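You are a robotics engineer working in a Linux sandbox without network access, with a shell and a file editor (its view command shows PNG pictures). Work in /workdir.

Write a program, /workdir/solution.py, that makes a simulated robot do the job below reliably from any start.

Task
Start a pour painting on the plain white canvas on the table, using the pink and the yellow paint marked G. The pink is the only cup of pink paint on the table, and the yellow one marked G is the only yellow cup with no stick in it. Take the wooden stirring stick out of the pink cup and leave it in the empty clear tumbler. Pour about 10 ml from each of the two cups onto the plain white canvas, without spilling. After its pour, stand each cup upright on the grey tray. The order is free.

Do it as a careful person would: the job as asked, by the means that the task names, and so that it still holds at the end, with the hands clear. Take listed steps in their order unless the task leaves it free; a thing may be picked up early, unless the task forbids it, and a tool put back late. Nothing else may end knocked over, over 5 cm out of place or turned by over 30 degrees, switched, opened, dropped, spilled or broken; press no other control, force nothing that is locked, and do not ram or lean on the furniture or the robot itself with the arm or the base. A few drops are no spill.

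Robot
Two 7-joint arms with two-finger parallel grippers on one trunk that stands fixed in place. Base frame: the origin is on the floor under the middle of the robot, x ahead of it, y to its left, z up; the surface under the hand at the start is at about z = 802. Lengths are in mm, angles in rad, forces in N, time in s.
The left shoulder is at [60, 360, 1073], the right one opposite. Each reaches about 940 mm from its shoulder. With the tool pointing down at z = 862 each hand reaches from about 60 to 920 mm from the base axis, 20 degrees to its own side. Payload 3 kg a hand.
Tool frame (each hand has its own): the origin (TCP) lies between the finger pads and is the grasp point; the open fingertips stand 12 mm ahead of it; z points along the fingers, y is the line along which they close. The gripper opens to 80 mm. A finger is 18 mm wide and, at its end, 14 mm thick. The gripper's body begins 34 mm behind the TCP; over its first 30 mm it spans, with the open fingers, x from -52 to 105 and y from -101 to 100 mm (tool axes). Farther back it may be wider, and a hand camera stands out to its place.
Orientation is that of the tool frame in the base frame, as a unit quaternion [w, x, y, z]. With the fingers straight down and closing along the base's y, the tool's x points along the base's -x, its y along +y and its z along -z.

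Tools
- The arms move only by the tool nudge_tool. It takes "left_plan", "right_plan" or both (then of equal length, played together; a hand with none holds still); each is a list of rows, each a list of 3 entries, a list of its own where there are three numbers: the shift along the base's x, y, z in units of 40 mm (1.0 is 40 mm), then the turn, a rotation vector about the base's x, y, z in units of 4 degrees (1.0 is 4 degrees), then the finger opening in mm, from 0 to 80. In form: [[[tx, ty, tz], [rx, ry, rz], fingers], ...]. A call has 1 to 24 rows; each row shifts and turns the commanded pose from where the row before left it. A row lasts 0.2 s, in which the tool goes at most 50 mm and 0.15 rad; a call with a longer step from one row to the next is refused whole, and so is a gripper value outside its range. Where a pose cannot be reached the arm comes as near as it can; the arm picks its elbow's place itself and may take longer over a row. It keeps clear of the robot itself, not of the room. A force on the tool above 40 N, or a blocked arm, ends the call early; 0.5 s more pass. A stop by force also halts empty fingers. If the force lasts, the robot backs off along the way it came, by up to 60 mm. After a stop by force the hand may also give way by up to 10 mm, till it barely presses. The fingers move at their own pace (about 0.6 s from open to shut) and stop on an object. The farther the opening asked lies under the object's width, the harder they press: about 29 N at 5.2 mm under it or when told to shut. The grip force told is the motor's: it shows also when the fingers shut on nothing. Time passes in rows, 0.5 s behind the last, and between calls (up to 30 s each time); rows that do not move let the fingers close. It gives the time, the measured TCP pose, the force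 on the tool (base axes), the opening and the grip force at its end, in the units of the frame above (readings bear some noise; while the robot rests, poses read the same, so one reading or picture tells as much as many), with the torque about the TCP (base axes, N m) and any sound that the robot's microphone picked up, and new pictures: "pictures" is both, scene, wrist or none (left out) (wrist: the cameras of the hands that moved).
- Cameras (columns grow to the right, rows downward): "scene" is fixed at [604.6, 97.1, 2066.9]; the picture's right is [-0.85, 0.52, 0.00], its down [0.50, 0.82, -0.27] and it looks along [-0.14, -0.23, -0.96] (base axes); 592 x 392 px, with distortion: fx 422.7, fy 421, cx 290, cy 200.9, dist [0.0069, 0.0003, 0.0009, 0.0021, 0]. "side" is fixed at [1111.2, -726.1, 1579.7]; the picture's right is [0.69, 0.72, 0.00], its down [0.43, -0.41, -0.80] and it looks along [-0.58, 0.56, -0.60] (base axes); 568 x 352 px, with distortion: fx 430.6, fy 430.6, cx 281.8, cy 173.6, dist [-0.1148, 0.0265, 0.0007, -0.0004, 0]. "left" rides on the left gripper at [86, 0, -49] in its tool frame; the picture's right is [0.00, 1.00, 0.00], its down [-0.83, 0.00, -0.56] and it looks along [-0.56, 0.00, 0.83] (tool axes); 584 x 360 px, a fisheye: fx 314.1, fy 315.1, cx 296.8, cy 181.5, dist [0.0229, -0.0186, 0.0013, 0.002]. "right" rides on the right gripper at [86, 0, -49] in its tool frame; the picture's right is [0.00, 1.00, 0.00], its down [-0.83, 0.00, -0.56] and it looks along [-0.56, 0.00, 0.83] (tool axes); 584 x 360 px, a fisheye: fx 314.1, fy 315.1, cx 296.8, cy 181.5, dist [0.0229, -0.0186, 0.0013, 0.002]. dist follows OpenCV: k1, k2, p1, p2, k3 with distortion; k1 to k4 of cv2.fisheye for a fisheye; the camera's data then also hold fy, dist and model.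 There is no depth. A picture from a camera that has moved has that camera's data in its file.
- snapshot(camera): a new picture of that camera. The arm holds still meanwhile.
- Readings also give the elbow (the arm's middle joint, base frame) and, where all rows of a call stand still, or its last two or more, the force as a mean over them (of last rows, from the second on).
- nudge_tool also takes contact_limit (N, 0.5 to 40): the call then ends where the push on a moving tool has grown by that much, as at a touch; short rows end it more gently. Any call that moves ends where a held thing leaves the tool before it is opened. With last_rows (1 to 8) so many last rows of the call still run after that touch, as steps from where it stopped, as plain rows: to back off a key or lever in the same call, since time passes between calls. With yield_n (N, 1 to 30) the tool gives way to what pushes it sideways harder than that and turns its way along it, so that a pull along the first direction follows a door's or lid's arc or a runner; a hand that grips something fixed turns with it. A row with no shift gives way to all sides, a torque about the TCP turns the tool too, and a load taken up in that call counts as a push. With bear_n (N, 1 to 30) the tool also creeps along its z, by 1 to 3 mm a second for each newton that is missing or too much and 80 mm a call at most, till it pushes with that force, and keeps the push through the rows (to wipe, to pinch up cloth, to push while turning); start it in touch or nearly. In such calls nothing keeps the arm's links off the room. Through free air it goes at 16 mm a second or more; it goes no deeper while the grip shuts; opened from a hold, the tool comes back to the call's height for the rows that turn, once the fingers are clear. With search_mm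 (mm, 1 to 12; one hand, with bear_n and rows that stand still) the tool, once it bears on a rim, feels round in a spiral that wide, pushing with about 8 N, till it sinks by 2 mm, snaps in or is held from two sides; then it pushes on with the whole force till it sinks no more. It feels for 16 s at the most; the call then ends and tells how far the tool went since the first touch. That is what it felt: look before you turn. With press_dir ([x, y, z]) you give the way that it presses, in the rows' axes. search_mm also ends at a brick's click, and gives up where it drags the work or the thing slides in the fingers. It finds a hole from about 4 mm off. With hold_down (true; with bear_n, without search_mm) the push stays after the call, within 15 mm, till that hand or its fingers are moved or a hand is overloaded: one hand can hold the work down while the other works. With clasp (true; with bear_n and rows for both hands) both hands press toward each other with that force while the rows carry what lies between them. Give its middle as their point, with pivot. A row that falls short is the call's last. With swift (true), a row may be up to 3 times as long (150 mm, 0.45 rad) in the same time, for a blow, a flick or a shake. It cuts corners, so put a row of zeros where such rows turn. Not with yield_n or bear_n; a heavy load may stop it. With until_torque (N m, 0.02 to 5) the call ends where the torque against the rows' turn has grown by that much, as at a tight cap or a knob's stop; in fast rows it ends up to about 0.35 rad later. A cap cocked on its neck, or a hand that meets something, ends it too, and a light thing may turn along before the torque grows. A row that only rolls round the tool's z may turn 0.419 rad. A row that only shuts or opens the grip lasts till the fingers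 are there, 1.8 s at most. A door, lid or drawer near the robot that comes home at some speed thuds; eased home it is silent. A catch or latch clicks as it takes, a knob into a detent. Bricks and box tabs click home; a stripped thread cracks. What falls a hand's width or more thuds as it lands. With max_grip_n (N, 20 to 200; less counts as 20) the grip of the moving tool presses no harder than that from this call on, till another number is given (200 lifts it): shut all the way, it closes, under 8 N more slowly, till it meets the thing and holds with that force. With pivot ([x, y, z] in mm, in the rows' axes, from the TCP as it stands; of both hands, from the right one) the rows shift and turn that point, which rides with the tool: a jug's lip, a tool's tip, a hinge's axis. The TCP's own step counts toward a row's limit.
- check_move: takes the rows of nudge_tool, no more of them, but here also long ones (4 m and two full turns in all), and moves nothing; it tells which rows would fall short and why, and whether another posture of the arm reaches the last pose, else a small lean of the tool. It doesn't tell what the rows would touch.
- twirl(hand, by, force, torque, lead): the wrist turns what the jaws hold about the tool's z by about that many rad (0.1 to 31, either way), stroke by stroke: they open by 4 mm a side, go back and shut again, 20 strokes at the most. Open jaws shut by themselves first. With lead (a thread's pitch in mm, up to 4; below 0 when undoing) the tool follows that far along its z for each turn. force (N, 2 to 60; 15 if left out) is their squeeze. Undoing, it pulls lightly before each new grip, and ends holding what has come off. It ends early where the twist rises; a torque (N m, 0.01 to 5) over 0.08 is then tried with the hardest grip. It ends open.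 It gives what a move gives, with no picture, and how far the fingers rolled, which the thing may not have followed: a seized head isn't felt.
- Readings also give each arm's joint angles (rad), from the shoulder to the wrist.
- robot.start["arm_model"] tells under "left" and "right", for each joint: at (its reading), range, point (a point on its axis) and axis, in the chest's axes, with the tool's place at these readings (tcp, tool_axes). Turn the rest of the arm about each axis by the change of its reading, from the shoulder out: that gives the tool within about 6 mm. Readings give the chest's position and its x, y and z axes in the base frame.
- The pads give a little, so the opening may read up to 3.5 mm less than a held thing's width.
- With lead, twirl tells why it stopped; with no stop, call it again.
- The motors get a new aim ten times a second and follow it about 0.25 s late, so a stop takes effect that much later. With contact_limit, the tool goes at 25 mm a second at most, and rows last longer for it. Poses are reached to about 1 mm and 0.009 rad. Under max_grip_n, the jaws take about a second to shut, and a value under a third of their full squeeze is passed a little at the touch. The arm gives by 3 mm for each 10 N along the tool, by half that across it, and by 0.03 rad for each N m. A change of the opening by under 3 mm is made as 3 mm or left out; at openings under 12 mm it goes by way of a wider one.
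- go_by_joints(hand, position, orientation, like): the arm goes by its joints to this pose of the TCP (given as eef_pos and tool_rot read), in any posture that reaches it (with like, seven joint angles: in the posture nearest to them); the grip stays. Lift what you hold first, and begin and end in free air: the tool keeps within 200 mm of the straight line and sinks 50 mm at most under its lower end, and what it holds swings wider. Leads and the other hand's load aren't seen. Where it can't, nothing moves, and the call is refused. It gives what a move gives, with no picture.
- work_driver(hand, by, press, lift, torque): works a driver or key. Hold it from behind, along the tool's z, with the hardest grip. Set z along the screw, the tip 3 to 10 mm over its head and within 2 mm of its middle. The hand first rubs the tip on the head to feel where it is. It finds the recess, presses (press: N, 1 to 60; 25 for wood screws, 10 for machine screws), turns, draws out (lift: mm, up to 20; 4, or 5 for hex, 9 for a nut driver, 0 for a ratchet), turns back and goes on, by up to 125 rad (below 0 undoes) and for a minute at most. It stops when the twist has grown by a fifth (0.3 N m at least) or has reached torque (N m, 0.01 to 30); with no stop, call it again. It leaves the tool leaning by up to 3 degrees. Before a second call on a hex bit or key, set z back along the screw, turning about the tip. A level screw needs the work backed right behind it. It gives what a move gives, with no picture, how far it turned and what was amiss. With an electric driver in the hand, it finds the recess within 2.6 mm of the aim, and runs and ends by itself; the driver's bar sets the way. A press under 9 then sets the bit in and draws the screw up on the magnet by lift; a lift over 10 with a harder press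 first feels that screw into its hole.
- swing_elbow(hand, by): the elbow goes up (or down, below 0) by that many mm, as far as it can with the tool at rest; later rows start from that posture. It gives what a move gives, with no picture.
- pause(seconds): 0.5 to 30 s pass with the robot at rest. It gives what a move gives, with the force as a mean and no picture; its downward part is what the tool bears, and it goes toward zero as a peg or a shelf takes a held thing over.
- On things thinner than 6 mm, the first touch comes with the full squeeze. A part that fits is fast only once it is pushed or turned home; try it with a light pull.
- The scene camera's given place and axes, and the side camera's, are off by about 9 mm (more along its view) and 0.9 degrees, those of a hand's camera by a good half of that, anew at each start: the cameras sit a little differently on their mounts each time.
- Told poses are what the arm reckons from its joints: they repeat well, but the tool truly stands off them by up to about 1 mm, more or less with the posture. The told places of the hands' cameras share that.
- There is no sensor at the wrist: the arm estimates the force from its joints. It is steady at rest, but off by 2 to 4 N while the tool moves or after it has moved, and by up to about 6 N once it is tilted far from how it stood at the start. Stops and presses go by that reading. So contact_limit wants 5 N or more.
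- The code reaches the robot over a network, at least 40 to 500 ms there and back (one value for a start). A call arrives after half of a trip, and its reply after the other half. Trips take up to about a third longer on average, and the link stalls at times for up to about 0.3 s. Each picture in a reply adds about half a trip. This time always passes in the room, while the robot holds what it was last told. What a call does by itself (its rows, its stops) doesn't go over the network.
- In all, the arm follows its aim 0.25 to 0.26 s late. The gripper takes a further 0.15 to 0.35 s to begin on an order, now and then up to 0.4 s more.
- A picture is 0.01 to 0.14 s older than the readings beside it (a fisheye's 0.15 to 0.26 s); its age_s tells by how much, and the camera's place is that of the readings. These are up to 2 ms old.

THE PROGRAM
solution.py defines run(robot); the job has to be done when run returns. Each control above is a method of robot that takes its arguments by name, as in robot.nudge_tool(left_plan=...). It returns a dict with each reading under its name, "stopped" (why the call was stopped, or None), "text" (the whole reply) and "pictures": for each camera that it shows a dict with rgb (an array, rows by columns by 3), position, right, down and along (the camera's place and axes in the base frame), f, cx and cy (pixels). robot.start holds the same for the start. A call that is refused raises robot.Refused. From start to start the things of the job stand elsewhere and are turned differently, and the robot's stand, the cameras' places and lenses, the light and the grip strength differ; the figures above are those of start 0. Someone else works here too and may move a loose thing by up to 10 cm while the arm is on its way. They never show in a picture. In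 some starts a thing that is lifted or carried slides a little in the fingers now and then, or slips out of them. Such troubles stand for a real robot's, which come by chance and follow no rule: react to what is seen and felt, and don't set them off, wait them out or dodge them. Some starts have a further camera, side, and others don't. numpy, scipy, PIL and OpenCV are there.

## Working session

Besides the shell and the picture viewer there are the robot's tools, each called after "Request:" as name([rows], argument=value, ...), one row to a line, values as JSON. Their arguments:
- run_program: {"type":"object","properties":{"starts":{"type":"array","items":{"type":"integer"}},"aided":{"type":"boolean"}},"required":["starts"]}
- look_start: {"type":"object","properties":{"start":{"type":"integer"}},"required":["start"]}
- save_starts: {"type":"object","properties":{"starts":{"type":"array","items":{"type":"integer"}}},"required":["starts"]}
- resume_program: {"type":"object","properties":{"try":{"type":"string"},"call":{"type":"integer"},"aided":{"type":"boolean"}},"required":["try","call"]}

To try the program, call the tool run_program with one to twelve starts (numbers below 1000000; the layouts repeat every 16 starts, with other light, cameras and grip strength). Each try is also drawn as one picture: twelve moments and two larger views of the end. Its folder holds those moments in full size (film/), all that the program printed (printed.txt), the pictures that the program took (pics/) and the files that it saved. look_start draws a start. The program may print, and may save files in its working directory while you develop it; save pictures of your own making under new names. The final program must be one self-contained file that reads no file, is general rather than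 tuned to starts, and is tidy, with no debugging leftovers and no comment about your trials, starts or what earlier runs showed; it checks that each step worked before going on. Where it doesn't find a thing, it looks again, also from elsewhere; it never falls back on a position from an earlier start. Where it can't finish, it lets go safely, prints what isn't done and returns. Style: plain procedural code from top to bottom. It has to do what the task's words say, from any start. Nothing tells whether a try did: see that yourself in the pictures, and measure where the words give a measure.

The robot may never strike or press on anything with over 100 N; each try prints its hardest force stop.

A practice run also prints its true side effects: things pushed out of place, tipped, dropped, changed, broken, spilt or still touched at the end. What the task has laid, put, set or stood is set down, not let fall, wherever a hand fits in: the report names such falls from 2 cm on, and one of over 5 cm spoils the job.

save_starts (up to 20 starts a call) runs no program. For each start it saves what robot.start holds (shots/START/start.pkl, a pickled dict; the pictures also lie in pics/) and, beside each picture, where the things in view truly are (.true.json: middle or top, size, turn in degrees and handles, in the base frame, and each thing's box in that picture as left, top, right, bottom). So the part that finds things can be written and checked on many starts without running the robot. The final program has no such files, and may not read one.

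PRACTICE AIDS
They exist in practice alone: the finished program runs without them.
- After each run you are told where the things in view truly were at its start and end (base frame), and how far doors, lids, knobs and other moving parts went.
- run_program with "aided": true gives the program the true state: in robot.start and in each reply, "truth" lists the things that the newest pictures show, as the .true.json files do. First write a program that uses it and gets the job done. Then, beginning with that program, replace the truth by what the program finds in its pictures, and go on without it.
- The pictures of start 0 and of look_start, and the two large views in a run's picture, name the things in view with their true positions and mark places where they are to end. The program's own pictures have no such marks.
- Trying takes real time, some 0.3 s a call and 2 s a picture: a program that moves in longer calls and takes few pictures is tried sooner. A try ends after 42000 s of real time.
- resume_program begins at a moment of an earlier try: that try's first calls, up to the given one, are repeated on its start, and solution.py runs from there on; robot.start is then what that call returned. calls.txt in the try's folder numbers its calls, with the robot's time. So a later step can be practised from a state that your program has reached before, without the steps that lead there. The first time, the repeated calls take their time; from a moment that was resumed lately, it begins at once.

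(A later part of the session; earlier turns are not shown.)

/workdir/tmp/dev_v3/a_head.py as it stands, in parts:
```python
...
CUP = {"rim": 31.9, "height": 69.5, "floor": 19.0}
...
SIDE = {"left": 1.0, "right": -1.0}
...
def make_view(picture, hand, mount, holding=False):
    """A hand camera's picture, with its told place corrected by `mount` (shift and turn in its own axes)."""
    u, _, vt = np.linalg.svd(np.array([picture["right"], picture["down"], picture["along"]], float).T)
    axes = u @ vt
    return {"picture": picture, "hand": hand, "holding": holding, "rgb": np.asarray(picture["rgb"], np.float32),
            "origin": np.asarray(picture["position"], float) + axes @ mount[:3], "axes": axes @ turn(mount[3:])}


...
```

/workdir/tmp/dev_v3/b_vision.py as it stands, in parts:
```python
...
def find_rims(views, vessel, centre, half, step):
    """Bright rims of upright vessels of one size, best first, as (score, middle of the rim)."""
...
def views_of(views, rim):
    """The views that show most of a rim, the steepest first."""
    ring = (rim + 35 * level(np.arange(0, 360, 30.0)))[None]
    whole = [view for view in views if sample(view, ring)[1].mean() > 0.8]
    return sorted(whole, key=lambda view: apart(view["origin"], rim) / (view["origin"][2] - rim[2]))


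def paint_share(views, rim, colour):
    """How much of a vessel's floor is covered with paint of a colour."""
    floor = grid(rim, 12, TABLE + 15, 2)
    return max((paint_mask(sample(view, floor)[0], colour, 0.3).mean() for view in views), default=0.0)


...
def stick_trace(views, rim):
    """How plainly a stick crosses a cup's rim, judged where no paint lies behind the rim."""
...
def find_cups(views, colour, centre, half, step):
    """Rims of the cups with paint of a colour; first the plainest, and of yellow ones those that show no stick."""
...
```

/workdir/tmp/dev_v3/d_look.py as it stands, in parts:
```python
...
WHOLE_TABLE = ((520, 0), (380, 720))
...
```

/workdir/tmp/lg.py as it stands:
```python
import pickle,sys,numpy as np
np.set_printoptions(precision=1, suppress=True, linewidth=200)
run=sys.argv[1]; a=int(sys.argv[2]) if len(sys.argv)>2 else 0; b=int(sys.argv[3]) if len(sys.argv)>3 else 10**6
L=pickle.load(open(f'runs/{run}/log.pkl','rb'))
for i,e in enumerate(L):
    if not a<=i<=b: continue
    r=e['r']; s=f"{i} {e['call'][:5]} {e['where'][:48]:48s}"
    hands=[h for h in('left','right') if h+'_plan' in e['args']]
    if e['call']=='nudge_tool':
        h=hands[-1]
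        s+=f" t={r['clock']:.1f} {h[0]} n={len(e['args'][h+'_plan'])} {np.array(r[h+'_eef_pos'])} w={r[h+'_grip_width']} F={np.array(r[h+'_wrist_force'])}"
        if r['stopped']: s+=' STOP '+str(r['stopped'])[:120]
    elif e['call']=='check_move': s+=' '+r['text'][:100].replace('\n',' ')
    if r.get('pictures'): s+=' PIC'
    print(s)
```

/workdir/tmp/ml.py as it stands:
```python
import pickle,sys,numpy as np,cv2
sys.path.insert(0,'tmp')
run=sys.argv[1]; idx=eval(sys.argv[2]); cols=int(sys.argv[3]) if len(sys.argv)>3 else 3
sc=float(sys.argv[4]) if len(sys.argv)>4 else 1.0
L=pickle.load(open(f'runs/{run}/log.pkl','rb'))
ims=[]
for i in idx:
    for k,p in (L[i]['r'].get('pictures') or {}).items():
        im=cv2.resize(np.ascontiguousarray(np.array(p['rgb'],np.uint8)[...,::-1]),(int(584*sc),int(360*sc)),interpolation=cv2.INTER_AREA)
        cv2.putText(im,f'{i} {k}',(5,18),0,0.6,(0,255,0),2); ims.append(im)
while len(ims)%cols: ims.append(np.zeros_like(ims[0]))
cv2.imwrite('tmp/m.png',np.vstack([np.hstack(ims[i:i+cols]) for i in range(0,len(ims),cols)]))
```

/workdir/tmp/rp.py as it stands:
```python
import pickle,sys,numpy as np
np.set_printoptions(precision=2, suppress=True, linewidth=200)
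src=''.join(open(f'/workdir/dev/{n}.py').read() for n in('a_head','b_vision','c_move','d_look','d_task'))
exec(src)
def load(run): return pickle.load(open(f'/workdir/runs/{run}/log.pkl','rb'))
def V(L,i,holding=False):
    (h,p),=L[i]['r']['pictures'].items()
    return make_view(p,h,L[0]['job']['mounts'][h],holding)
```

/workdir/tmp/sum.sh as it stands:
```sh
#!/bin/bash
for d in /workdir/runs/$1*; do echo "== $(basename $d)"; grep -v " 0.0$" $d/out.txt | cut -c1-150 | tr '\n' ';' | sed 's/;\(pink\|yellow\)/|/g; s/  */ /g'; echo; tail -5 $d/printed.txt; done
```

Request:
run_program(starts=[17,20,21,22,23,24,25,26,27,28,29,30])

```text
start 17: the program ran to its end; ended at 417 s after 229 calls; force stops 0; side effects: none; picture: runs/014_start17/film.png
truly, at the start (base frame, mm): pink-tipped cup-g stirring stick middle [443.0, -267.0, 853.0], turned -12.0 degrees; plastic tumbler middle [319.0, -518.0, 836.0], turned -144.0 degrees; paint cup middle [459.0, -270.0, 836.0], turned -90.0 degrees; white canvas middle [842.0, -7.0, 868.0], turned -91.0 degrees; drip tray middle [333.0, -31.0, 812.0], turned 6.0 degrees; paint cup middle [379.0, 282.0, 835.0], turned 47.0 degrees; orange-tipped cup-a stirring stick middle [625.0, -361.0, 856.0], turned -108.0 degrees; paint cup middle [620.0, -377.0, 837.0], turned -90.0 degrees; yellow-tipped cup-l stirring stick middle [644.0, -192.0, 854.0], turned -147.0 degrees; yellow-tipped cup-a stirring stick middle [635.0, -448.0, 856.0], turned -114.0 degrees; paint cup middle [632.0, -200.0, 837.0], turned -90.0 degrees; orange-tipped cup-l stirring stick middle [616.0, -129.0, 854.0], turned -9.0 degrees; orange-tipped cup-g stirring stick middle [634.0, 73.0, 856.0], turned 99.0 degrees; paint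 cup middle [628.0, -463.0, 837.0], turned -90.0 degrees; paint cup middle [631.0, -131.0, 837.0], turned -90.0 degrees; paint cup middle [631.0, 89.0, 837.0], turned -90.0 degrees
truly, at the end (base frame, mm): pink-tipped cup-g stirring stick middle [306.0, -514.0, 845.0], turned -23.0 degrees; plastic tumbler middle [319.0, -518.0, 836.0], turned -144.0 degrees; paint cup middle [371.0, -107.0, 840.0], turned -107.0 degrees; white canvas middle [842.0, -7.0, 868.0], turned -91.0 degrees; drip tray middle [333.0, -31.0, 812.0], turned 6.0 degrees; paint cup middle [356.0, 50.0, 840.0], turned -7.0 degrees; orange-tipped cup-a stirring stick middle [625.0, -361.0, 856.0], turned -108.0 degrees; orange-tipped cup-p stirring stick middle [660.0, 337.0, 854.0], turned -150.0 degrees; yellow-tipped cup-a stirring stick middle [635.0, -448.0, 856.0], turned -114.0 degrees; paint cup middle [620.0, -377.0, 837.0], turned -90.0 degrees; plastic tumbler middle [631.0, 410.0, 838.0], turned -90.0 degrees; yellow-tipped cup-p stirring stick middle [644.0, 249.0, 854.0], turned 36.0 degrees; paint cup middle [647.0, 330.0, 837.0], turned -90.0 degrees; paint cup middle [628.0, -463.0, 837.0], turned -90.0 degrees; teal-tipped stirring stick middle [734.0, 415.0, 848.0], turned -129.0 degrees; paint cup middle [656.0, 258.0, 837.0], turned -90.0 degrees

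start 20: the program ran to its end; ended at 445 s after 228 calls; force stops 0; side effects: none; picture: runs/014_start20/film.png
truly, at the start (base frame, mm): pink-tipped cup-g stirring stick middle [493.0, -317.0, 853.0], turned -12.0 degrees; plastic tumbler middle [350.0, -538.0, 836.0], turned -149.0 degrees; paint cup middle [509.0, -320.0, 836.0], turned -90.0 degrees; white canvas middle [892.0, -57.0, 868.0], turned -91.0 degrees; drip tray middle [396.0, -45.0, 812.0], turned 85.0 degrees; paint cup middle [505.0, 287.0, 835.0], turned -134.0 degrees; orange-tipped cup-g stirring stick middle [684.0, 23.0, 856.0], turned 99.0 degrees; paint cup middle [681.0, 39.0, 837.0], turned -90.0 degrees; yellow-tipped cup-p stirring stick middle [694.0, 199.0, 854.0], turned 36.0 degrees; paper cup middle [764.0, 16.0, 831.0], turned -82.0 degrees; orange-tipped cup-a stirring stick middle [675.0, -411.0, 856.0], turned -108.0 degrees; orange-tipped cup-l stirring stick middle [666.0, -179.0, 854.0], turned -9.0 degrees; paper cup middle [774.0, 88.0, 831.0], turned -58.0 degrees; yellow-tipped cup-a stirring stick middle [685.0, -498.0, 856.0], turned -114.0 degrees; paint cup middle [706.0, 208.0, 837.0], turned -90.0 degrees; paint cup middle [670.0, -427.0, 837.0], turned -90.0 degrees
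truly, at the end (base frame, mm): pink-tipped cup-g stirring stick middle [337.0, -534.0, 845.0], turned -14.0 degrees; plastic tumbler middle [350.0, -538.0, 836.0], turned -149.0 degrees; paint cup middle [421.0, -128.0, 840.0], turned -109.0 degrees; white canvas middle [892.0, -57.0, 868.0], turned -91.0 degrees; drip tray middle [396.0, -45.0, 812.0], turned 85.0 degrees; paint cup middle [434.0, 33.0, 840.0], turned -122.0 degrees; orange-tipped cup-a stirring stick middle [675.0, -411.0, 856.0], turned -108.0 degrees; orange-tipped cup-p stirring stick middle [710.0, 287.0, 854.0], turned -150.0 degrees; plastic tumbler middle [681.0, 360.0, 838.0], turned -90.0 degrees; paint cup middle [670.0, -427.0, 837.0], turned -90.0 degrees; yellow-tipped cup-a stirring stick middle [685.0, -498.0, 856.0], turned -114.0 degrees; yellow-tipped cup-l stirring stick middle [694.0, -242.0, 854.0], turned -147.0 degrees; paint cup middle [697.0, 280.0, 837.0], turned -90.0 degrees; paint cup middle [682.0, -250.0, 837.0], turned -90.0 degrees; yellow-tipped cup-p stirring stick middle [694.0, 199.0, 854.0], turned 36.0 degrees; teal-tipped stirring stick middle [784.0, 365.0, 848.0], turned -129.0 degrees

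start 21: the program ran to its end; ended at 309 s after 186 calls; force stops 0; side effects: none; picture: runs/014_start21/film.png
truly, at the start (base frame, mm): pink-tipped cup-g stirring stick middle [493.0, -267.0, 853.0], turned -12.0 degrees; plastic tumbler middle [388.0, -491.0, 836.0], turned 121.0 degrees; paint cup middle [509.0, -270.0, 836.0], turned -90.0 degrees; white canvas middle [892.0, -7.0, 868.0], turned -91.0 degrees; drip tray middle [390.0, -10.0, 811.0], turned -90.0 degrees; paint cup middle [505.0, 471.0, 835.0], turned 63.0 degrees; orange-tipped cup-a stirring stick middle [675.0, -361.0, 856.0], turned -108.0 degrees; yellow-tipped cup-a stirring stick middle [685.0, -448.0, 856.0], turned -114.0 degrees; paint cup middle [670.0, -377.0, 837.0], turned -90.0 degrees; paint cup middle [678.0, -463.0, 837.0], turned -90.0 degrees; orange-tipped cup-g stirring stick middle [684.0, 73.0, 856.0], turned 99.0 degrees; yellow-tipped cup-p stirring stick middle [694.0, 249.0, 854.0], turned 36.0 degrees; paint cup middle [681.0, 89.0, 837.0], turned -90.0 degrees; yellow-tipped cup-l stirring stick middle [694.0, -192.0, 854.0], turned -147.0 degrees; paper cup middle [782.0, -378.0, 831.0], turned -80.0 degrees; paint cup middle [682.0, -200.0, 837.0], turned -90.0 degrees
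truly, at the end (base frame, mm): pink-tipped cup-g stirring stick middle [375.0, -489.0, 845.0], turned -8.0 degrees; plastic tumbler middle [388.0, -491.0, 836.0], turned 121.0 degrees; paint cup middle [420.0, -90.0, 839.0], turned -109.0 degrees; white canvas middle [892.0, -7.0, 868.0], turned -91.0 degrees; drip tray middle [390.0, -10.0, 811.0], turned -90.0 degrees; paint cup middle [505.0, 471.0, 835.0], turned 63.0 degrees; orange-tipped cup-a stirring stick middle [675.0, -361.0, 856.0], turned -108.0 degrees; yellow-tipped cup-a stirring stick middle [685.0, -448.0, 856.0], turned -114.0 degrees; orange-tipped cup-p stirring stick middle [710.0, 337.0, 854.0], turned -150.0 degrees; paint cup middle [670.0, -377.0, 837.0], turned -90.0 degrees; plastic tumbler middle [681.0, 410.0, 838.0], turned -90.0 degrees; yellow-tipped cup-p stirring stick middle [694.0, 252.0, 853.0], turned 30.0 degrees; paint cup middle [697.0, 330.0, 837.0], turned -90.0 degrees; paint cup middle [678.0, -463.0, 837.0], turned -90.0 degrees; paint cup middle [706.0, 258.0, 837.0], turned -90.0 degrees; teal-tipped stirring stick middle [784.0, 415.0, 848.0], turned -129.0 degrees

start 22: the program ran to its end; ended at 410 s after 228 calls; force stops 0; side effects: none; picture: runs/014_start22/film.png
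truly, at the start (base frame, mm): pink-tipped cup-g stirring stick middle [443.0, -267.0, 853.0], turned -12.0 degrees; plastic tumbler middle [388.0, -451.0, 836.0], turned -99.0 degrees; paint cup middle [459.0, -270.0, 836.0], turned -90.0 degrees; white canvas middle [842.0, -7.0, 868.0], turned -91.0 degrees; drip tray middle [310.0, 9.0, 811.0], turned 92.0 degrees; paint cup middle [431.0, 260.0, 835.0], turned -130.0 degrees; orange-tipped cup-g stirring stick middle [634.0, 73.0, 856.0], turned 99.0 degrees; paint cup middle [631.0, 89.0, 837.0], turned -90.0 degrees; orange-tipped cup-l stirring stick middle [616.0, -129.0, 854.0], turned -9.0 degrees; paper cup middle [714.0, 66.0, 831.0], turned -82.0 degrees; orange-tipped cup-a stirring stick middle [625.0, -361.0, 856.0], turned -108.0 degrees; yellow-tipped cup-p stirring stick middle [644.0, 249.0, 854.0], turned 36.0 degrees; paper cup middle [724.0, 138.0, 831.0], turned -58.0 degrees; paint cup middle [631.0, -131.0, 837.0], turned -90.0 degrees; paper cup middle [714.0, -91.0, 831.0], turned -75.0 degrees; paint cup middle [620.0, -377.0, 837.0], turned -90.0 degrees
truly, at the end (base frame, mm): pink-tipped cup-g stirring stick middle [374.0, -445.0, 846.0], turned -20.0 degrees; plastic tumbler middle [388.0, -451.0, 836.0], turned -98.0 degrees; paint cup middle [344.0, -67.0, 839.0], turned -115.0 degrees; white canvas middle [842.0, -7.0, 868.0], turned -91.0 degrees; drip tray middle [310.0, 9.0, 811.0], turned 92.0 degrees; paint cup middle [340.0, 92.0, 839.0], turned -99.0 degrees; orange-tipped cup-a stirring stick middle [625.0, -361.0, 856.0], turned -108.0 degrees; orange-tipped cup-p stirring stick middle [660.0, 337.0, 854.0], turned -150.0 degrees; yellow-tipped cup-a stirring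 stick middle [635.0, -448.0, 856.0], turned -114.0 degrees; paint cup middle [620.0, -377.0, 837.0], turned -90.0 degrees; plastic tumbler middle [631.0, 410.0, 838.0], turned -90.0 degrees; yellow-tipped cup-p stirring stick middle [644.0, 249.0, 854.0], turned 36.0 degrees; paint cup middle [647.0, 330.0, 837.0], turned -90.0 degrees; paint cup middle [628.0, -463.0, 837.0], turned -90.0 degrees; teal-tipped stirring stick middle [734.0, 415.0, 848.0], turned -129.0 degrees; paint cup middle [656.0, 258.0, 837.0], turned -90.0 degrees

start 23: the program ran to its end; ended at 473 s after 228 calls; force stops 0; side effects: none; picture: runs/014_start23/film.png
truly, at the start (base frame, mm): pink-tipped cup-g stirring stick middle [443.0, -317.0, 853.0], turned -12.0 degrees; plastic tumbler middle [427.0, -508.0, 836.0], turned -69.0 degrees; paint cup middle [459.0, -320.0, 836.0], turned -90.0 degrees; white canvas middle [842.0, -57.0, 868.0], turned -91.0 degrees; drip tray middle [340.0, -60.0, 811.0], turned -90.0 degrees; paint cup middle [421.0, 312.0, 835.0], turned 133.0 degrees; orange-tipped cup-g stirring stick middle [634.0, 23.0, 856.0], turned 99.0 degrees; paint cup middle [631.0, 39.0, 837.0], turned -90.0 degrees; orange-tipped cup-a stirring stick middle [625.0, -411.0, 856.0], turned -108.0 degrees; yellow-tipped cup-p stirring stick middle [644.0, 199.0, 854.0], turned 36.0 degrees; paper cup middle [714.0, 16.0, 831.0], turned -82.0 degrees; orange-tipped cup-l stirring stick middle [616.0, -179.0, 854.0], turned -9.0 degrees; paper cup middle [724.0, 88.0, 831.0], turned -58.0 degrees; paint cup middle [620.0, -427.0, 837.0], turned -90.0 degrees; yellow-tipped cup-a stirring stick middle [635.0, -498.0, 856.0], turned -114.0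 degrees; yellow-tipped cup-l stirring stick middle [644.0, -242.0, 854.0], turned -147.0 degrees
truly, at the end (base frame, mm): pink-tipped cup-g stirring stick middle [414.0, -503.0, 848.0], turned -10.0 degrees; plastic tumbler middle [427.0, -508.0, 836.0], turned -69.0 degrees; paint cup middle [371.0, -141.0, 839.0], turned -106.0 degrees; white canvas middle [842.0, -57.0, 868.0], turned -91.0 degrees; drip tray middle [340.0, -60.0, 811.0], turned -90.0 degrees; paint cup middle [370.0, 20.0, 839.0], turned 78.0 degrees; orange-tipped cup-a stirring stick middle [625.0, -411.0, 856.0], turned -108.0 degrees; orange-tipped cup-p stirring stick middle [660.0, 287.0, 854.0], turned -150.0 degrees; plastic tumbler middle [631.0, 360.0, 838.0], turned -90.0 degrees; paint cup middle [620.0, -427.0, 837.0], turned -90.0 degrees; yellow-tipped cup-a stirring stick middle [635.0, -498.0, 856.0], turned -114.0 degrees; yellow-tipped cup-l stirring stick middle [644.0, -242.0, 854.0], turned -147.0 degrees; teal-tipped stirring stick middle [734.0, 365.0, 848.0], turned -129.0 degrees; paint cup middle [647.0, 280.0, 837.0], turned -90.0 degrees; paint cup middle [632.0, -250.0, 837.0], turned -90.0 degrees; plastic tumbler middle [724.0, 353.0, 838.0], turned -90.0 degrees

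start 24: the program ran to its end; ended at 472 s after 229 calls; force stops 0; side effects: none; picture: runs/014_start24/film.png
truly, at the start (base frame, mm): pink-tipped cup-g stirring stick middle [493.0, -217.0, 853.0], turned -12.0 degrees; plastic tumbler middle [327.0, -390.0, 836.0], turned -171.0 degrees; paint cup middle [509.0, -220.0, 836.0], turned -90.0 degrees; white canvas middle [892.0, 43.0, 868.0], turned -91.0 degrees; drip tray middle [392.0, 27.0, 811.0], turned -90.0 degrees; paint cup middle [427.0, 407.0, 835.0], turned 155.0 degrees; orange-tipped cup-g stirring stick middle [684.0, 122.0, 856.0], turned 99.0 degrees; orange-tipped cup-a stirring stick middle [675.0, -311.0, 856.0], turned -108.0 degrees; paint cup middle [681.0, 139.0, 837.0], turned -90.0 degrees; paint cup middle [670.0, -327.0, 837.0], turned -90.0 degrees; orange-tipped cup-l stirring stick middle [666.0, -79.0, 854.0], turned -9.0 degrees; yellow-tipped cup-a stirring stick middle [685.0, -398.0, 856.0], turned -114.0 degrees; yellow-tipped cup-l stirring stick middle [694.0, -142.0, 854.0], turned -147.0 degrees
truly, at the end (base frame, mm): pink-tipped cup-g stirring stick middle [314.0, -384.0, 848.0], turned -7.0 degrees; plastic tumbler middle [327.0, -390.0, 836.0], turned -171.0 degrees; paint cup middle [426.0, -56.0, 839.0], turned -99.0 degrees; white canvas middle [892.0, 43.0, 868.0], turned -91.0 degrees; drip tray middle [392.0, 27.0, 811.0], turned -90.0 degrees; paint cup middle [422.0, 106.0, 839.0], turned 160.0 degrees; yellow-tipped cup-a stirring stick middle [685.0, -398.0, 856.0], turned -114.0 degrees; orange-tipped cup-a stirring stick middle [675.0, -311.0, 856.0], turned -108.0 degrees; orange-tipped cup-p stirring stick middle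 [710.0, 387.0, 854.0], turned -150.0 degrees; yellow-tipped cup-p stirring stick middle [694.0, 299.0, 854.0], turned 36.0 degrees; paint cup middle [670.0, -327.0, 837.0], turned -90.0 degrees; paint cup middle [678.0, -413.0, 837.0], turned -90.0 degrees; paint cup middle [697.0, 380.0, 837.0], turned -90.0 degrees; plastic tumbler middle [681.0, 460.0, 838.0], turned -90.0 degrees; paint cup middle [706.0, 308.0, 837.0], turned -90.0 degrees; teal-tipped stirring stick middle [784.0, 465.0, 848.0], turned -129.0 degrees

start 25: the program ran to its end; ended at 396 s after 228 calls; force stops 0; side effects: none; picture: runs/014_start25/film.png
truly, at the start (base frame, mm): pink-tipped cup-g stirring stick middle [443.0, -167.0, 853.0], turned -12.0 degrees; plastic tumbler middle [248.0, -253.0, 836.0], turned 141.0 degrees; paint cup middle [459.0, -170.0, 836.0], turned -90.0 degrees; white canvas middle [842.0, 93.0, 868.0], turned -91.0 degrees; drip tray middle [340.0, 90.0, 811.0], turned -90.0 degrees; paint cup middle [419.0, 332.0, 835.0], turned 159.0 degrees; orange-tipped cup-a stirring stick middle [625.0, -261.0, 856.0], turned -108.0 degrees; orange-tipped cup-g stirring stick middle [634.0, 172.0, 856.0], turned 99.0 degrees; yellow-tipped cup-p stirring stick middle [644.0, 349.0, 854.0], turned 36.0 degrees; yellow-tipped cup-a stirring stick middle [635.0, -348.0, 856.0], turned -114.0 degrees; paint cup middle [631.0, 189.0, 837.0], turned -90.0 degrees; paint cup middle [620.0, -277.0, 837.0], turned -90.0 degrees; yellow-tipped cup-l stirring stick middle [644.0, -92.0, 854.0], turned -147.0 degrees; paper cup middle [724.0, 238.0, 831.0], turned -58.0 degrees; paint cup middle [656.0, 358.0, 837.0], turned -90.0 degrees;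 paper cup middle [725.0, -213.0, 831.0], turned -90.0 degrees
truly, at the end (base frame, mm): pink-tipped cup-g stirring stick middle [234.0, -247.0, 848.0], turned -4.0 degrees; plastic tumbler middle [248.0, -253.0, 836.0], turned 141.0 degrees; paint cup middle [373.0, 9.0, 839.0], turned -95.0 degrees; white canvas middle [842.0, 93.0, 868.0], turned -91.0 degrees; drip tray middle [340.0, 90.0, 811.0], turned -90.0 degrees; paint cup middle [371.0, 169.0, 839.0], turned 173.0 degrees; yellow-tipped cup-a stirring stick middle [635.0, -348.0, 856.0], turned -114.0 degrees; yellow-tipped cup-p stirring stick middle [644.0, 349.0, 854.0], turned 36.0 degrees; orange-tipped cup-p stirring stick middle [660.0, 437.0, 854.0], turned -150.0 degrees; orange-tipped cup-a stirring stick middle [625.0, -261.0, 856.0], turned -108.0 degrees; paint cup middle [628.0, -363.0, 837.0], turned -90.0 degrees; paint cup middle [656.0, 358.0, 837.0], turned -90.0 degrees; paint cup middle [647.0, 430.0, 837.0], turned -90.0 degrees; paint cup middle [620.0, -277.0, 837.0], turned -90.0 degrees; paper cup middle [731.0, 394.0, 831.0], turned -70.0 degrees; plastic tumbler middle [631.0, 510.0, 838.0], turned -90.0 degrees

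start 26: the program ran to its end; ended at 411 s after 224 calls; force stops 0; side effects: none; picture: runs/014_start26/film.png
truly, at the start (base frame, mm): pink-tipped cup-g stirring stick middle [443.0, -267.0, 853.0], turned -12.0 degrees; plastic tumbler middle [320.0, -515.0, 836.0], turned 0.0 degrees; paint cup middle [459.0, -270.0, 836.0], turned -90.0 degrees; white canvas middle [842.0, -7.0, 868.0], turned -91.0 degrees; drip tray middle [340.0, -10.0, 811.0], turned -90.0 degrees; paint cup middle [244.0, 265.0, 835.0], turned -134.0 degrees; orange-tipped cup-a stirring stick middle [625.0, -361.0, 856.0], turned -108.0 degrees; yellow-tipped cup-a stirring stick middle [635.0, -448.0, 856.0], turned -114.0 degrees; paint cup middle [620.0, -377.0, 837.0], turned -90.0 degrees; paint cup middle [628.0, -463.0, 837.0], turned -90.0 degrees; yellow-tipped cup-l stirring stick middle [644.0, -192.0, 854.0], turned -147.0 degrees; orange-tipped cup-g stirring stick middle [634.0, 73.0, 856.0], turned 99.0 degrees; paint cup middle [632.0, -200.0, 837.0], turned -90.0 degrees; paper cup middle [725.0, -313.0, 831.0], turned -90.0 degrees; paint cup middle [631.0, 89.0, 837.0], turned -90.0 degrees; paper cup middle [732.0, -378.0, 831.0], turned -80.0 degrees
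truly, at the end (base frame, mm): pink-tipped cup-g stirring stick middle [308.0, -506.0, 848.0], turned -17.0 degrees; plastic tumbler middle [320.0, -515.0, 836.0], turned 0.0 degrees; paint cup middle [372.0, -92.0, 839.0], turned -107.0 degrees; white canvas middle [842.0, -7.0, 868.0], turned -91.0 degrees; drip tray middle [340.0, -10.0, 811.0], turned -90.0 degrees; paint cup middle [369.0, 69.0, 839.0], turned -104.0 degrees; orange-tipped cup-a stirring stick middle [625.0, -361.0, 856.0], turned -108.0 degrees; orange-tipped cup-p stirring stick middle [660.0, 337.0, 854.0], turned -150.0 degrees; yellow-tipped cup-a stirring stick middle [635.0, -448.0, 856.0], turned -114.0 degrees; paint cup middle [620.0, -377.0, 837.0], turned -90.0 degrees; plastic tumbler middle [631.0, 410.0, 838.0], turned -90.0 degrees; yellow-tipped cup-p stirring stick middle [644.0, 249.0, 854.0], turned 36.0 degrees; paint cup middle [647.0, 330.0, 837.0], turned -90.0 degrees; paint cup middle [628.0, -463.0, 837.0], turned -90.0 degrees; teal-tipped stirring stick middle [734.0, 415.0, 848.0], turned -129.0 degrees; paint cup middle [656.0, 258.0, 837.0], turned -90.0 degrees

start 27: the program ran to its end; ended at 425 s after 223 calls; force stops 0; side effects: none; picture: runs/014_start27/film.png
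truly, at the start (base frame, mm): pink-tipped cup-g stirring stick middle [493.0, -217.0, 853.0], turned -12.0 degrees; plastic tumbler middle [430.0, -422.0, 836.0], turned 117.0 degrees; paint cup middle [509.0, -220.0, 836.0], turned -90.0 degrees; white canvas middle [892.0, 43.0, 868.0], turned -91.0 degrees; drip tray middle [391.0, 94.0, 812.0], turned -179.0 degrees; paint cup middle [287.0, 352.0, 835.0], turned 134.0 degrees; yellow-tipped cup-p stirring stick middle [694.0, 299.0, 854.0], turned 36.0 degrees; orange-tipped cup-g stirring stick middle [684.0, 122.0, 856.0], turned 99.0 degrees; paint cup middle [681.0, 139.0, 837.0], turned -90.0 degrees; paint cup middle [706.0, 308.0, 837.0], turned -90.0 degrees; orange-tipped cup-p stirring stick middle [710.0, 387.0, 854.0], turned -150.0 degrees; paper cup middle [774.0, 188.0, 831.0], turned -58.0 degrees; orange-tipped cup-a stirring stick middle [675.0, -311.0, 856.0], turned -108.0 degrees; paint cup middle [697.0, 380.0, 837.0], turned -90.0 degrees; paper cup middle [764.0, 115.0, 831.0], turned -82.0 degrees; paint cup middle [670.0, -327.0, 837.0], turned -90.0 degrees
truly, at the end (base frame, mm): pink-tipped cup-g stirring stick middle [417.0, -418.0, 848.0], turned -7.0 degrees; plastic tumbler middle [430.0, -422.0, 836.0], turned 117.0 degrees; paint cup middle [422.0, 13.0, 840.0], turned -93.0 degrees; white canvas middle [892.0, 43.0, 868.0], turned -91.0 degrees; drip tray middle [391.0, 94.0, 812.0], turned -179.0 degrees; paint cup middle [415.0, 171.0, 840.0], turned 134.0 degrees; yellow-tipped cup-a stirring stick middle [685.0, -398.0, 856.0], turned -114.0 degrees; orange-tipped cup-a stirring stick middle [675.0, -311.0, 856.0], turned -108.0 degrees; orange-tipped cup-p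 stirring stick middle [710.0, 387.0, 854.0], turned -150.0 degrees; yellow-tipped cup-p stirring stick middle [694.0, 299.0, 854.0], turned 36.0 degrees; paint cup middle [670.0, -327.0, 837.0], turned -90.0 degrees; paint cup middle [678.0, -413.0, 837.0], turned -90.0 degrees; paint cup middle [697.0, 380.0, 837.0], turned -90.0 degrees; plastic tumbler middle [681.0, 460.0, 838.0], turned -90.0 degrees; paint cup middle [706.0, 308.0, 837.0], turned -90.0 degrees; teal-tipped stirring stick middle [784.0, 465.0, 848.0], turned -129.0 degrees

start 28: the program ran to its end; ended at 409 s after 229 calls; force stops 0; side effects: none; picture: runs/014_start28/film.png
truly, at the start (base frame, mm): pink-tipped cup-g stirring stick middle [443.0, -317.0, 853.0], turned -12.0 degrees; plastic tumbler middle [317.0, -457.0, 836.0], turned -173.0 degrees; paint cup middle [459.0, -320.0, 836.0], turned -90.0 degrees; white canvas middle [842.0, -57.0, 868.0], turned -91.0 degrees; drip tray middle [340.0, -60.0, 811.0], turned -90.0 degrees; paint cup middle [305.0, 213.0, 835.0], turned -134.0 degrees; orange-tipped cup-a stirring stick middle [625.0, -411.0, 856.0], turned -108.0 degrees; yellow-tipped cup-a stirring stick middle [635.0, -498.0, 856.0], turned -114.0 degrees; paint cup middle [620.0, -427.0, 837.0], turned -90.0 degrees; paint cup middle [628.0, -513.0, 837.0], turned -90.0 degrees; yellow-tipped cup-l stirring stick middle [644.0, -242.0, 854.0], turned -147.0 degrees; paint cup middle [632.0, -250.0, 837.0], turned -90.0 degrees; paper cup middle [732.0, -428.0, 831.0], turned -80.0 degrees; paper cup middle [725.0, -363.0, 831.0], turned -90.0 degrees; orange-tipped cup-l stirring stick middle [616.0, -179.0, 854.0], turned -9.0 degrees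; orange-tipped cup-g stirring stick middle [634.0, 23.0, 856.0], turned 99.0 degrees
truly, at the end (base frame, mm): pink-tipped cup-g stirring stick middle [303.0, -458.0, 845.0], turned -1.0 degrees; plastic tumbler middle [317.0, -457.0, 836.0], turned -173.0 degrees; paint cup middle [373.0, -143.0, 839.0], turned -107.0 degrees; white canvas middle [842.0, -57.0, 868.0], turned -91.0 degrees; drip tray middle [340.0, -60.0, 811.0], turned -90.0 degrees; paint cup middle [370.0, 19.0, 839.0], turned -166.0 degrees; orange-tipped cup-a stirring stick middle [625.0, -411.0, 856.0], turned -108.0 degrees; orange-tipped cup-p stirring stick middle [660.0, 287.0, 854.0], turned -150.0 degrees; plastic tumbler middle [631.0, 360.0, 838.0], turned -90.0 degrees; paint cup middle [620.0, -427.0, 837.0], turned -90.0 degrees; yellow-tipped cup-a stirring stick middle [635.0, -498.0, 856.0], turned -114.0 degrees; yellow-tipped cup-l stirring stick middle [644.0, -242.0, 854.0], turned -147.0 degrees; teal-tipped stirring stick middle [734.0, 365.0, 848.0], turned -129.0 degrees; paint cup middle [647.0, 280.0, 837.0], turned -90.0 degrees; paint cup middle [632.0, -250.0, 837.0], turned -90.0 degrees; plastic tumbler middle [724.0, 353.0, 838.0], turned -90.0 degrees

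start 29: the program ran to its end; ended at 456 s after 229 calls; force stops 0; side effects: none; picture: runs/014_start29/film.png
truly, at the start (base frame, mm): pink-tipped cup-g stirring stick middle [443.0, -267.0, 853.0], turned -12.0 degrees; plastic tumbler middle [242.0, -277.0, 836.0], turned 90.0 degrees; paint cup middle [459.0, -270.0, 836.0], turned -90.0 degrees; white canvas middle [842.0, -7.0, 868.0], turned -91.0 degrees; drip tray middle [340.0, -10.0, 811.0], turned -90.0 degrees; paint cup middle [354.0, 397.0, 835.0], turned 84.0 degrees; orange-tipped cup-g stirring stick middle [634.0, 72.0, 856.0], turned 99.0 degrees; orange-tipped cup-a stirring stick middle [625.0, -361.0, 856.0], turned -108.0 degrees; yellow-tipped cup-l stirring stick middle [644.0, -192.0, 854.0], turned -147.0 degrees; paint cup middle [631.0, 89.0, 837.0], turned -90.0 degrees; paint cup middle [632.0, -200.0, 837.0], turned -90.0 degrees; orange-tipped cup-l stirring stick middle [616.0, -129.0, 854.0], turned -9.0 degrees; paint cup middle [620.0, -377.0, 837.0], turned -90.0 degrees; paint cup middle [631.0, -131.0, 837.0], turned -90.0 degrees; yellow-tipped cup-p stirring stick middle [644.0, 249.0, 854.0], turned 36.0 degrees; yellow-tipped cup-a stirring stick middle [634.0, -448.0, 856.0], turned -114.0 degrees
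truly, at the end (base frame, mm): pink-tipped cup-g stirring stick middle [228.0, -280.0, 845.0], turned 23.0 degrees; plastic tumbler middle [242.0, -277.0, 836.0], turned 90.0 degrees; paint cup middle [374.0, -91.0, 839.0], turned -106.0 degrees; white canvas middle [842.0, -7.0, 868.0], turned -91.0 degrees; drip tray middle [340.0, -10.0, 811.0], turned -90.0 degrees; paint cup middle [370.0, 68.0, 839.0], turned 93.0 degrees; orange-tipped cup-a stirring stick middle [625.0, -361.0, 856.0], turned -108.0 degrees; orange-tipped cup-p stirring stick middle [660.0, 337.0, 854.0], turned -150.0 degrees; yellow-tipped cup-a stirring stick middle [634.0, -448.0, 856.0], turned -114.0 degrees; paint cup middle [620.0, -377.0, 837.0], turned -90.0 degrees; plastic tumbler middle [631.0, 410.0, 838.0], turned -90.0 degrees; yellow-tipped cup-p stirring stick middle [644.0, 249.0, 854.0], turned 36.0 degrees; paint cup middle [647.0, 330.0, 837.0], turned -90.0 degrees; paint cup middle [628.0, -463.0, 837.0], turned -90.0 degrees; teal-tipped stirring stick middle [734.0, 415.0, 848.0], turned -129.0 degrees; paint cup middle [656.0, 258.0, 837.0], turned -90.0 degrees

start 30: the program ran to its end; ended at 427 s after 227 calls; force stops 0; side effects: none; picture: runs/014_start30/film.png
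truly, at the start (base frame, mm): pink-tipped cup-g stirring stick middle [443.0, -217.0, 853.0], turned -12.0 degrees; plastic tumbler middle [458.0, -386.0, 836.0], turned 123.0 degrees; paint cup middle [459.0, -220.0, 836.0], turned -90.0 degrees; white canvas middle [842.0, 43.0, 868.0], turned -91.0 degrees; drip tray middle [360.0, 40.0, 812.0], turned -88.0 degrees; paint cup middle [320.0, 461.0, 835.0], turned 106.0 degrees; orange-tipped cup-a stirring stick middle [625.0, -311.0, 856.0], turned -108.0 degrees; paint cup middle [620.0, -327.0, 837.0], turned -90.0 degrees; yellow-tipped cup-l stirring stick middle [644.0, -142.0, 854.0], turned -147.0 degrees; yellow-tipped cup-a stirring stick middle [635.0, -398.0, 856.0], turned -114.0 degrees; paint cup middle [632.0, -150.0, 837.0], turned -90.0 degrees; orange-tipped cup-l stirring stick middle [616.0, -79.0, 854.0], turned -9.0 degrees; paper cup middle [725.0, -263.0, 831.0], turned -90.0 degrees; paint cup middle [628.0, -413.0, 837.0], turned -90.0 degrees; paper cup middle [732.0, -329.0, 831.0], turned -80.0 degrees; orange-tipped cup-g stirring stick middle [634.0, 122.0, 856.0], turned 99.0 degrees
truly, at the end (base frame, mm): pink-tipped cup-g stirring stick middle [444.0, -384.0, 848.0], turned -19.0 degrees; plastic tumbler middle [458.0, -386.0, 836.0], turned 123.0 degrees; paint cup middle [396.0, -37.0, 840.0], turned -96.0 degrees; white canvas middle [842.0, 43.0, 868.0], turned -91.0 degrees; drip tray middle [360.0, 40.0, 812.0], turned -88.0 degrees; paint cup middle [387.0, 121.0, 840.0], turned 93.0 degrees; yellow-tipped cup-a stirring stick middle [635.0, -398.0, 856.0], turned -114.0 degrees; orange-tipped cup-a stirring stick middle [625.0, -311.0, 856.0], turned -108.0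 degrees; orange-tipped cup-p stirring stick middle [660.0, 387.0, 854.0], turned -150.0 degrees; yellow-tipped cup-p stirring stick middle [644.0, 299.0, 854.0], turned 36.0 degrees; paint cup middle [647.0, 380.0, 837.0], turned -90.0 degrees; paint cup middle [620.0, -327.0, 837.0], turned -90.0 degrees; paint cup middle [628.0, -413.0, 837.0], turned -90.0 degrees; paint cup middle [656.0, 308.0, 837.0], turned -90.0 degrees; plastic tumbler middle [631.0, 460.0, 838.0], turned -90.0 degrees; teal-tipped stirring stick middle [734.0, 465.0, 848.0], turned -129.0 degrees
```

```bash
cd /workdir && cp -r dev tmp/dev_v3
tmp/sum.sh 014_start21; for d in runs/014*; do echo "$(basename $d) pink $(grep '^pink' $d/out.txt | tail -1 | cut -d' ' -f2-) | yellow $(grep '^yellow' $d/out.txt | tail -1| cut -d' ' -f2-) | $(grep slab $d/out.txt | cut -d' ' -f3 | tr '\n' ' ') | $(grep still $d/out.txt | cut -c7-18 | tr '\n' ' ') $(grep slant $d/out.txt | cut -d' ' -f3) $(grep Not $d/out.txt | wc -l)"; done
cat > tmp/t1.py <<'EOF'
exec(open('tmp/rp.py').read())
L=load('014_start21')
print(L[0]['job']['mounts'])
for i,e in enumerate(L):
    if e['call']=='snapshot' and (i==16 or i>120): 
        v=V(L,i); r=e['rims']['yellow']
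        print(i,e['where'][:50],r,v['origin'],[(x[:2],round(stick_trace([v],x),3)) for x in find_cups([v],'yellow',r,180,0.75)])
EOF
python3 tmp/t1.py
```

```text
== 014_start21
stick 0.8 [ 462.1 -260. 900.9] [ 0.5 -0.1 -0.8];stick 0.88 [ 461.9 -261.1 900.3] [ 0.5 -0.1 -0.8];slant 32.628002511466605 35.5 [ 361.2 -488. 896.8 -0. -6.6 173.2];still [(0.65, 1.3)];still [(0.7, 2.4)];down at [-0.5 0.1 0.5] [-0.2, 0.8, 0.8];grasp [ 506.8 -270. 856. -0. 30. 41.3] 36;slab canvas 0.86 0.86 [-0.1 -0.1 0. ]| 72.0 2.8 1.4| 73.5 2.8 3.59| 75.0 2.8 6.17| 76.5 2.8 8.03| 78.0 2.3 9.6;slab tray 0.84 0.84 [0.4 0.4 0. ];down at [-0.1 0.3 0. ] [-0.8, 1.5, 2.3];grasp [706.2 257.2 856. 0. 30. -84. ] 14;grasp [706.2 257.2 856. -0. 30. -84. ] 14;grasp [706.2 257.2 856. 0. 30. -84. ] 14;grasp [706.2 257.2 856. 0. 30. -84. ] 14;Not done: 0 ml of yellow are on the canvas, not 10.;Not done: the yellow cup does not stand on the tray.;
014_start17 pink 75.0 0.8 9.78 | yellow 81.0 2.8 10.18 | 0.83 0.67 0.67 0.63  | [(0.66, 0.4) [(0.74, 0.6)  36.5 0
014_start20 pink 75.0 2.2 9.67 | yellow 79.5 1.0 9.66 | 0.83 0.75 0.79 0.75  | [(0.6, 0.7)] [(0.67, 1.3)  35.5 0
014_start21 pink 78.0 2.3 9.6 | yellow  | 0.86 0.84  | [(0.65, 1.3) [(0.7, 2.4)]  35.5 2
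014_start22 pink 75.0 1.2 9.75 | yellow 79.5 0.7 9.57 | 0.84 0.82 0.69 0.8  | [(0.73, 0.7) [(0.78, 0.7)  35.5 0
014_start23 pink 75.0 2.3 10.03 | yellow 79.5 2.8 10.06 | 0.76 0.82 0.72 0.7  | [(0.59, 1.3) [(0.59, 2.0)  36.0 0
014_start24 pink 75.0 1.7 9.51 | yellow 79.5 2.1 9.63 | 0.87 0.84 0.76 0.72  | [(0.62, 0.6) [(0.72, 0.7)  36.0 0
014_start25 pink 75.0 2.6 9.5 | yellow 79.5 1.6 9.65 | 0.89 0.77 0.51 0.71  | [(0.58, 0.6) [(0.67, 0.6)  35.0 0
014_start26 pink 75.0 1.7 10.01 | yellow 79.5 0.8 9.69 | 0.85 0.82 0.69 0.76  | [(0.56, 1.3) [(0.7, 1.3)]  36.0 0
014_start27 pink 75.0 1.7 9.87 | yellow 78.0 1.9 9.89 | 0.88 0.67 0.78 0.6  | [(0.62, 0.4) [(0.62, 0.6)  37.5 0
014_start28 pink 75.0 2.7 10.36 | yellow 79.5 1.5 9.64 | 0.77 0.83 0.74 0.7  | [(0.58, 0.6) [(0.7, 0.6)]  36.5 0
014_start29 pink 75.0 2.1 9.77 | yellow 79.5 1.3 9.73 | 0.85 0.85 0.67 0.78  | [(0.5, 0.6)] [(0.66, 0.6)  36.0 0
014_start30 pink 75.0 2.4 9.6 | yellow 79.5 1.6 9.78 | 0.84 0.81 0.64 0.72  | [(0.6, 0.6)] [(0.62, 0.6)  36.5 0
{'left': array([ 3.59, -0.13, -2.07,  0.32,  0.49,  0.06]), 'right': array([ 3.05,  3.33, -3.84, -0.32, -0.02, -0.6 ])}
16 take_view<from_above<look_at<move_stick<work [705.5 258.  870.5] [ 391.32 -490.89 1084.24] []
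125 take_view<spot_slab<stand_cup<use_cup<work [705.5 258.  870.5] [ 603.49  465.15 1224.48] [(array([706.25, 256.5 ]), 0.052)]
127 take_view<spot_slab<stand_cup<use_cup<work [705.5 258.  870.5] [ 376.19 -104.64 1034.17] []
135 take_view<from_above<look_at<on_tray<use_cup<work [705.5 258.  870.5] [ 421.71  -85.65 1084.44] []
140 take_view<from_above<look_at<take_cup<use_cup<work [705.5 258.  870.5] [ 684.43  285.02 1101.13] [(array([706.25, 257.25]), 0.017)]
145 take_view<take_cup<use_cup<work [706.25 257.25 870.5 ] [ 705.15  309.26 1003.25] [(array([706.25, 257.25]), 0.022)]
151 take_view<from_above<look_at<take_cup<use_cup<work [706.25 257.25 870.5 ] [ 698.27  283.62 1085.25] [(array([706.25, 258.  ]), 0.035)]
156 take_view<take_cup<use_cup<work [706.25 258.   870.5 ] [ 705.24  309.59 1003.25] [(array([706.25, 257.25]), 0.033)]
162 take_view<from_above<look_at<take_cup<use_cup<work [706.25 257.25 870.5 ] [ 697.65  283.02 1084.88] [(array([706.25, 257.25]), 0.03)]
167 take_view<take_cup<use_cup<work [706.25 257.25 870.5 ] [ 705.34  308.67 1003.26] [(array([706.25, 257.25]), 0.035)]
173 take_view<from_above<look_at<take_cup<use_cup<work [706.25 257.25 870.5 ] [ 698.47  283.72 1084.86] [(array([706.25, 257.25]), 0.028)]
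178 take_view<take_cup<use_cup<work [706.25 257.25 870.5 ] [ 705.65  309.06 1002.75] [(array([706.25, 257.25]), 0.032)]
184 take_view<from_above<look_at<on_tray<use_cup<work [706.25 257.25 870.5 ] [ 699.11  285.   1085.34] [(array([706.25, 258.  ]), 0.034)]
```

```bash
cd /workdir && cat > tmp/t1.py <<'EOF'
exec(open('tmp/rp.py').read())
L=load('014_start21')
m=L[0]['job']['mounts']
views=[make_view(L[0]['r']['pictures'][h],h,m[h]) for h in SIDE]+[V(L,i) for i in range(1,13) if L[i]['call']=='snapshot']
for s,r in find_rims(views,CUP,*WHOLE_TABLE,1.5): print(round(s,2),r,len(views_of(views,r)),round(paint_share(views_of(views,r)[:3],r,'yellow'),2),round(stick_trace(views,r),3))
EOF
python3 tmp/t1.py; python3 tmp/lg.py 014_start21 137 150 | sed 's/   */ /g' | cut -c1-220; python3 tmp/ml.py 014_start21 "[2,8,140,145]" 2
```

```text
0.79 [506.  469.5 870.5] 0 0.0 0.0
0.78 [ 506.  -271.5  870.5] 4 0.0 0.091
0.7 [698.  330.  870.5] 4 0.0 0.039
0.66 [705.5 258.  870.5] 5 0.73 0.028
0.64 [ 680.  -132.   870.5] 6 0.0 0.077
0.57 [ 681.5 -201.   870.5] 6 1.0 0.386
0.56 [681.5  88.5 870.5] 5 0.0 0.027
0.53 [ 669.5 -378.   870.5] 4 0.0 0.036
0.53 [ 677.  -463.5  870.5] 3 0.55 0.036
0.49 [819.5 469.5 870.5] 3 0.0 0.013
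137 nudge move<park<work t=243.3 r n=11 [ 599.7 -369.7 1190.2] w=79.9 F=[1. 0.5 0.2]
138 nudge move<from_above<look_at<take_cup<use_cup<work t=246.4 l n=14 [ 732.2 264.4 1014.9] w=79.9 F=[ 0. 1.7 -1. ]
139 nudge take_view<from_above<look_at<take_cup<use_cup<wo t=247.3 l n=1 [ 731.9 264.6 1014.4] w=79.9 F=[ 0.2 0.1 -0.5]
140 snaps take_view<from_above<look_at<take_cup<use_cup<wo PIC
141 check can_reach<choose<take_cup<use_cup<work every row is in reach
142 nudge move<take_cup<use_cup<work t=250.7 l n=11 [706.2 257.2 981.8] w=79.9 F=[-0.9 -0.5 -2.4]
143 nudge move<take_cup<use_cup<work t=252.2 l n=4 [706.3 257.9 915.2] w=79.9 F=[-1.1 0.7 0.3]
144 nudge take_view<take_cup<use_cup<work t=253.0 l n=1 [706.3 257.8 915.4] w=79.9 F=[-0.8 0.8 0.1]
145 snaps take_view<take_cup<use_cup<work PIC
146 nudge move<take_cup<use_cup<work t=254.6 l n=3 [706.2 257.3 892. ] w=79.9 F=[-1.1 0.3 -0.5]
147 nudge move<take_cup<use_cup<work t=256.8 l n=10 [706.5 256.3 874. ] w=79.9 F=[-1.2 0. -1.1] STOP stopped in row 8 (left hand): the force on the tool changed by as much as was asked; the commanded pose now lies on the
148 nudge move<rise<rise_to_turn<look_at<take_cup<use_cup< t=258.9 l n=7 [ 705.8 257.3 1001.1] w=79.9 F=[-0.8 0.2 -2.7]
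149 nudge move<from_above<look_at<take_cup<use_cup<work t=261.2 l n=12 [733.7 252.5 996. ] w=79.9 F=[-0.8 -0.2 -1.8]
150 nudge take_view<from_above<look_at<take_cup<use_cup<wo t=262.1 l n=1 [733.4 252.6 995.3] w=79.9 F=[0.1 0.3 0.6]
```

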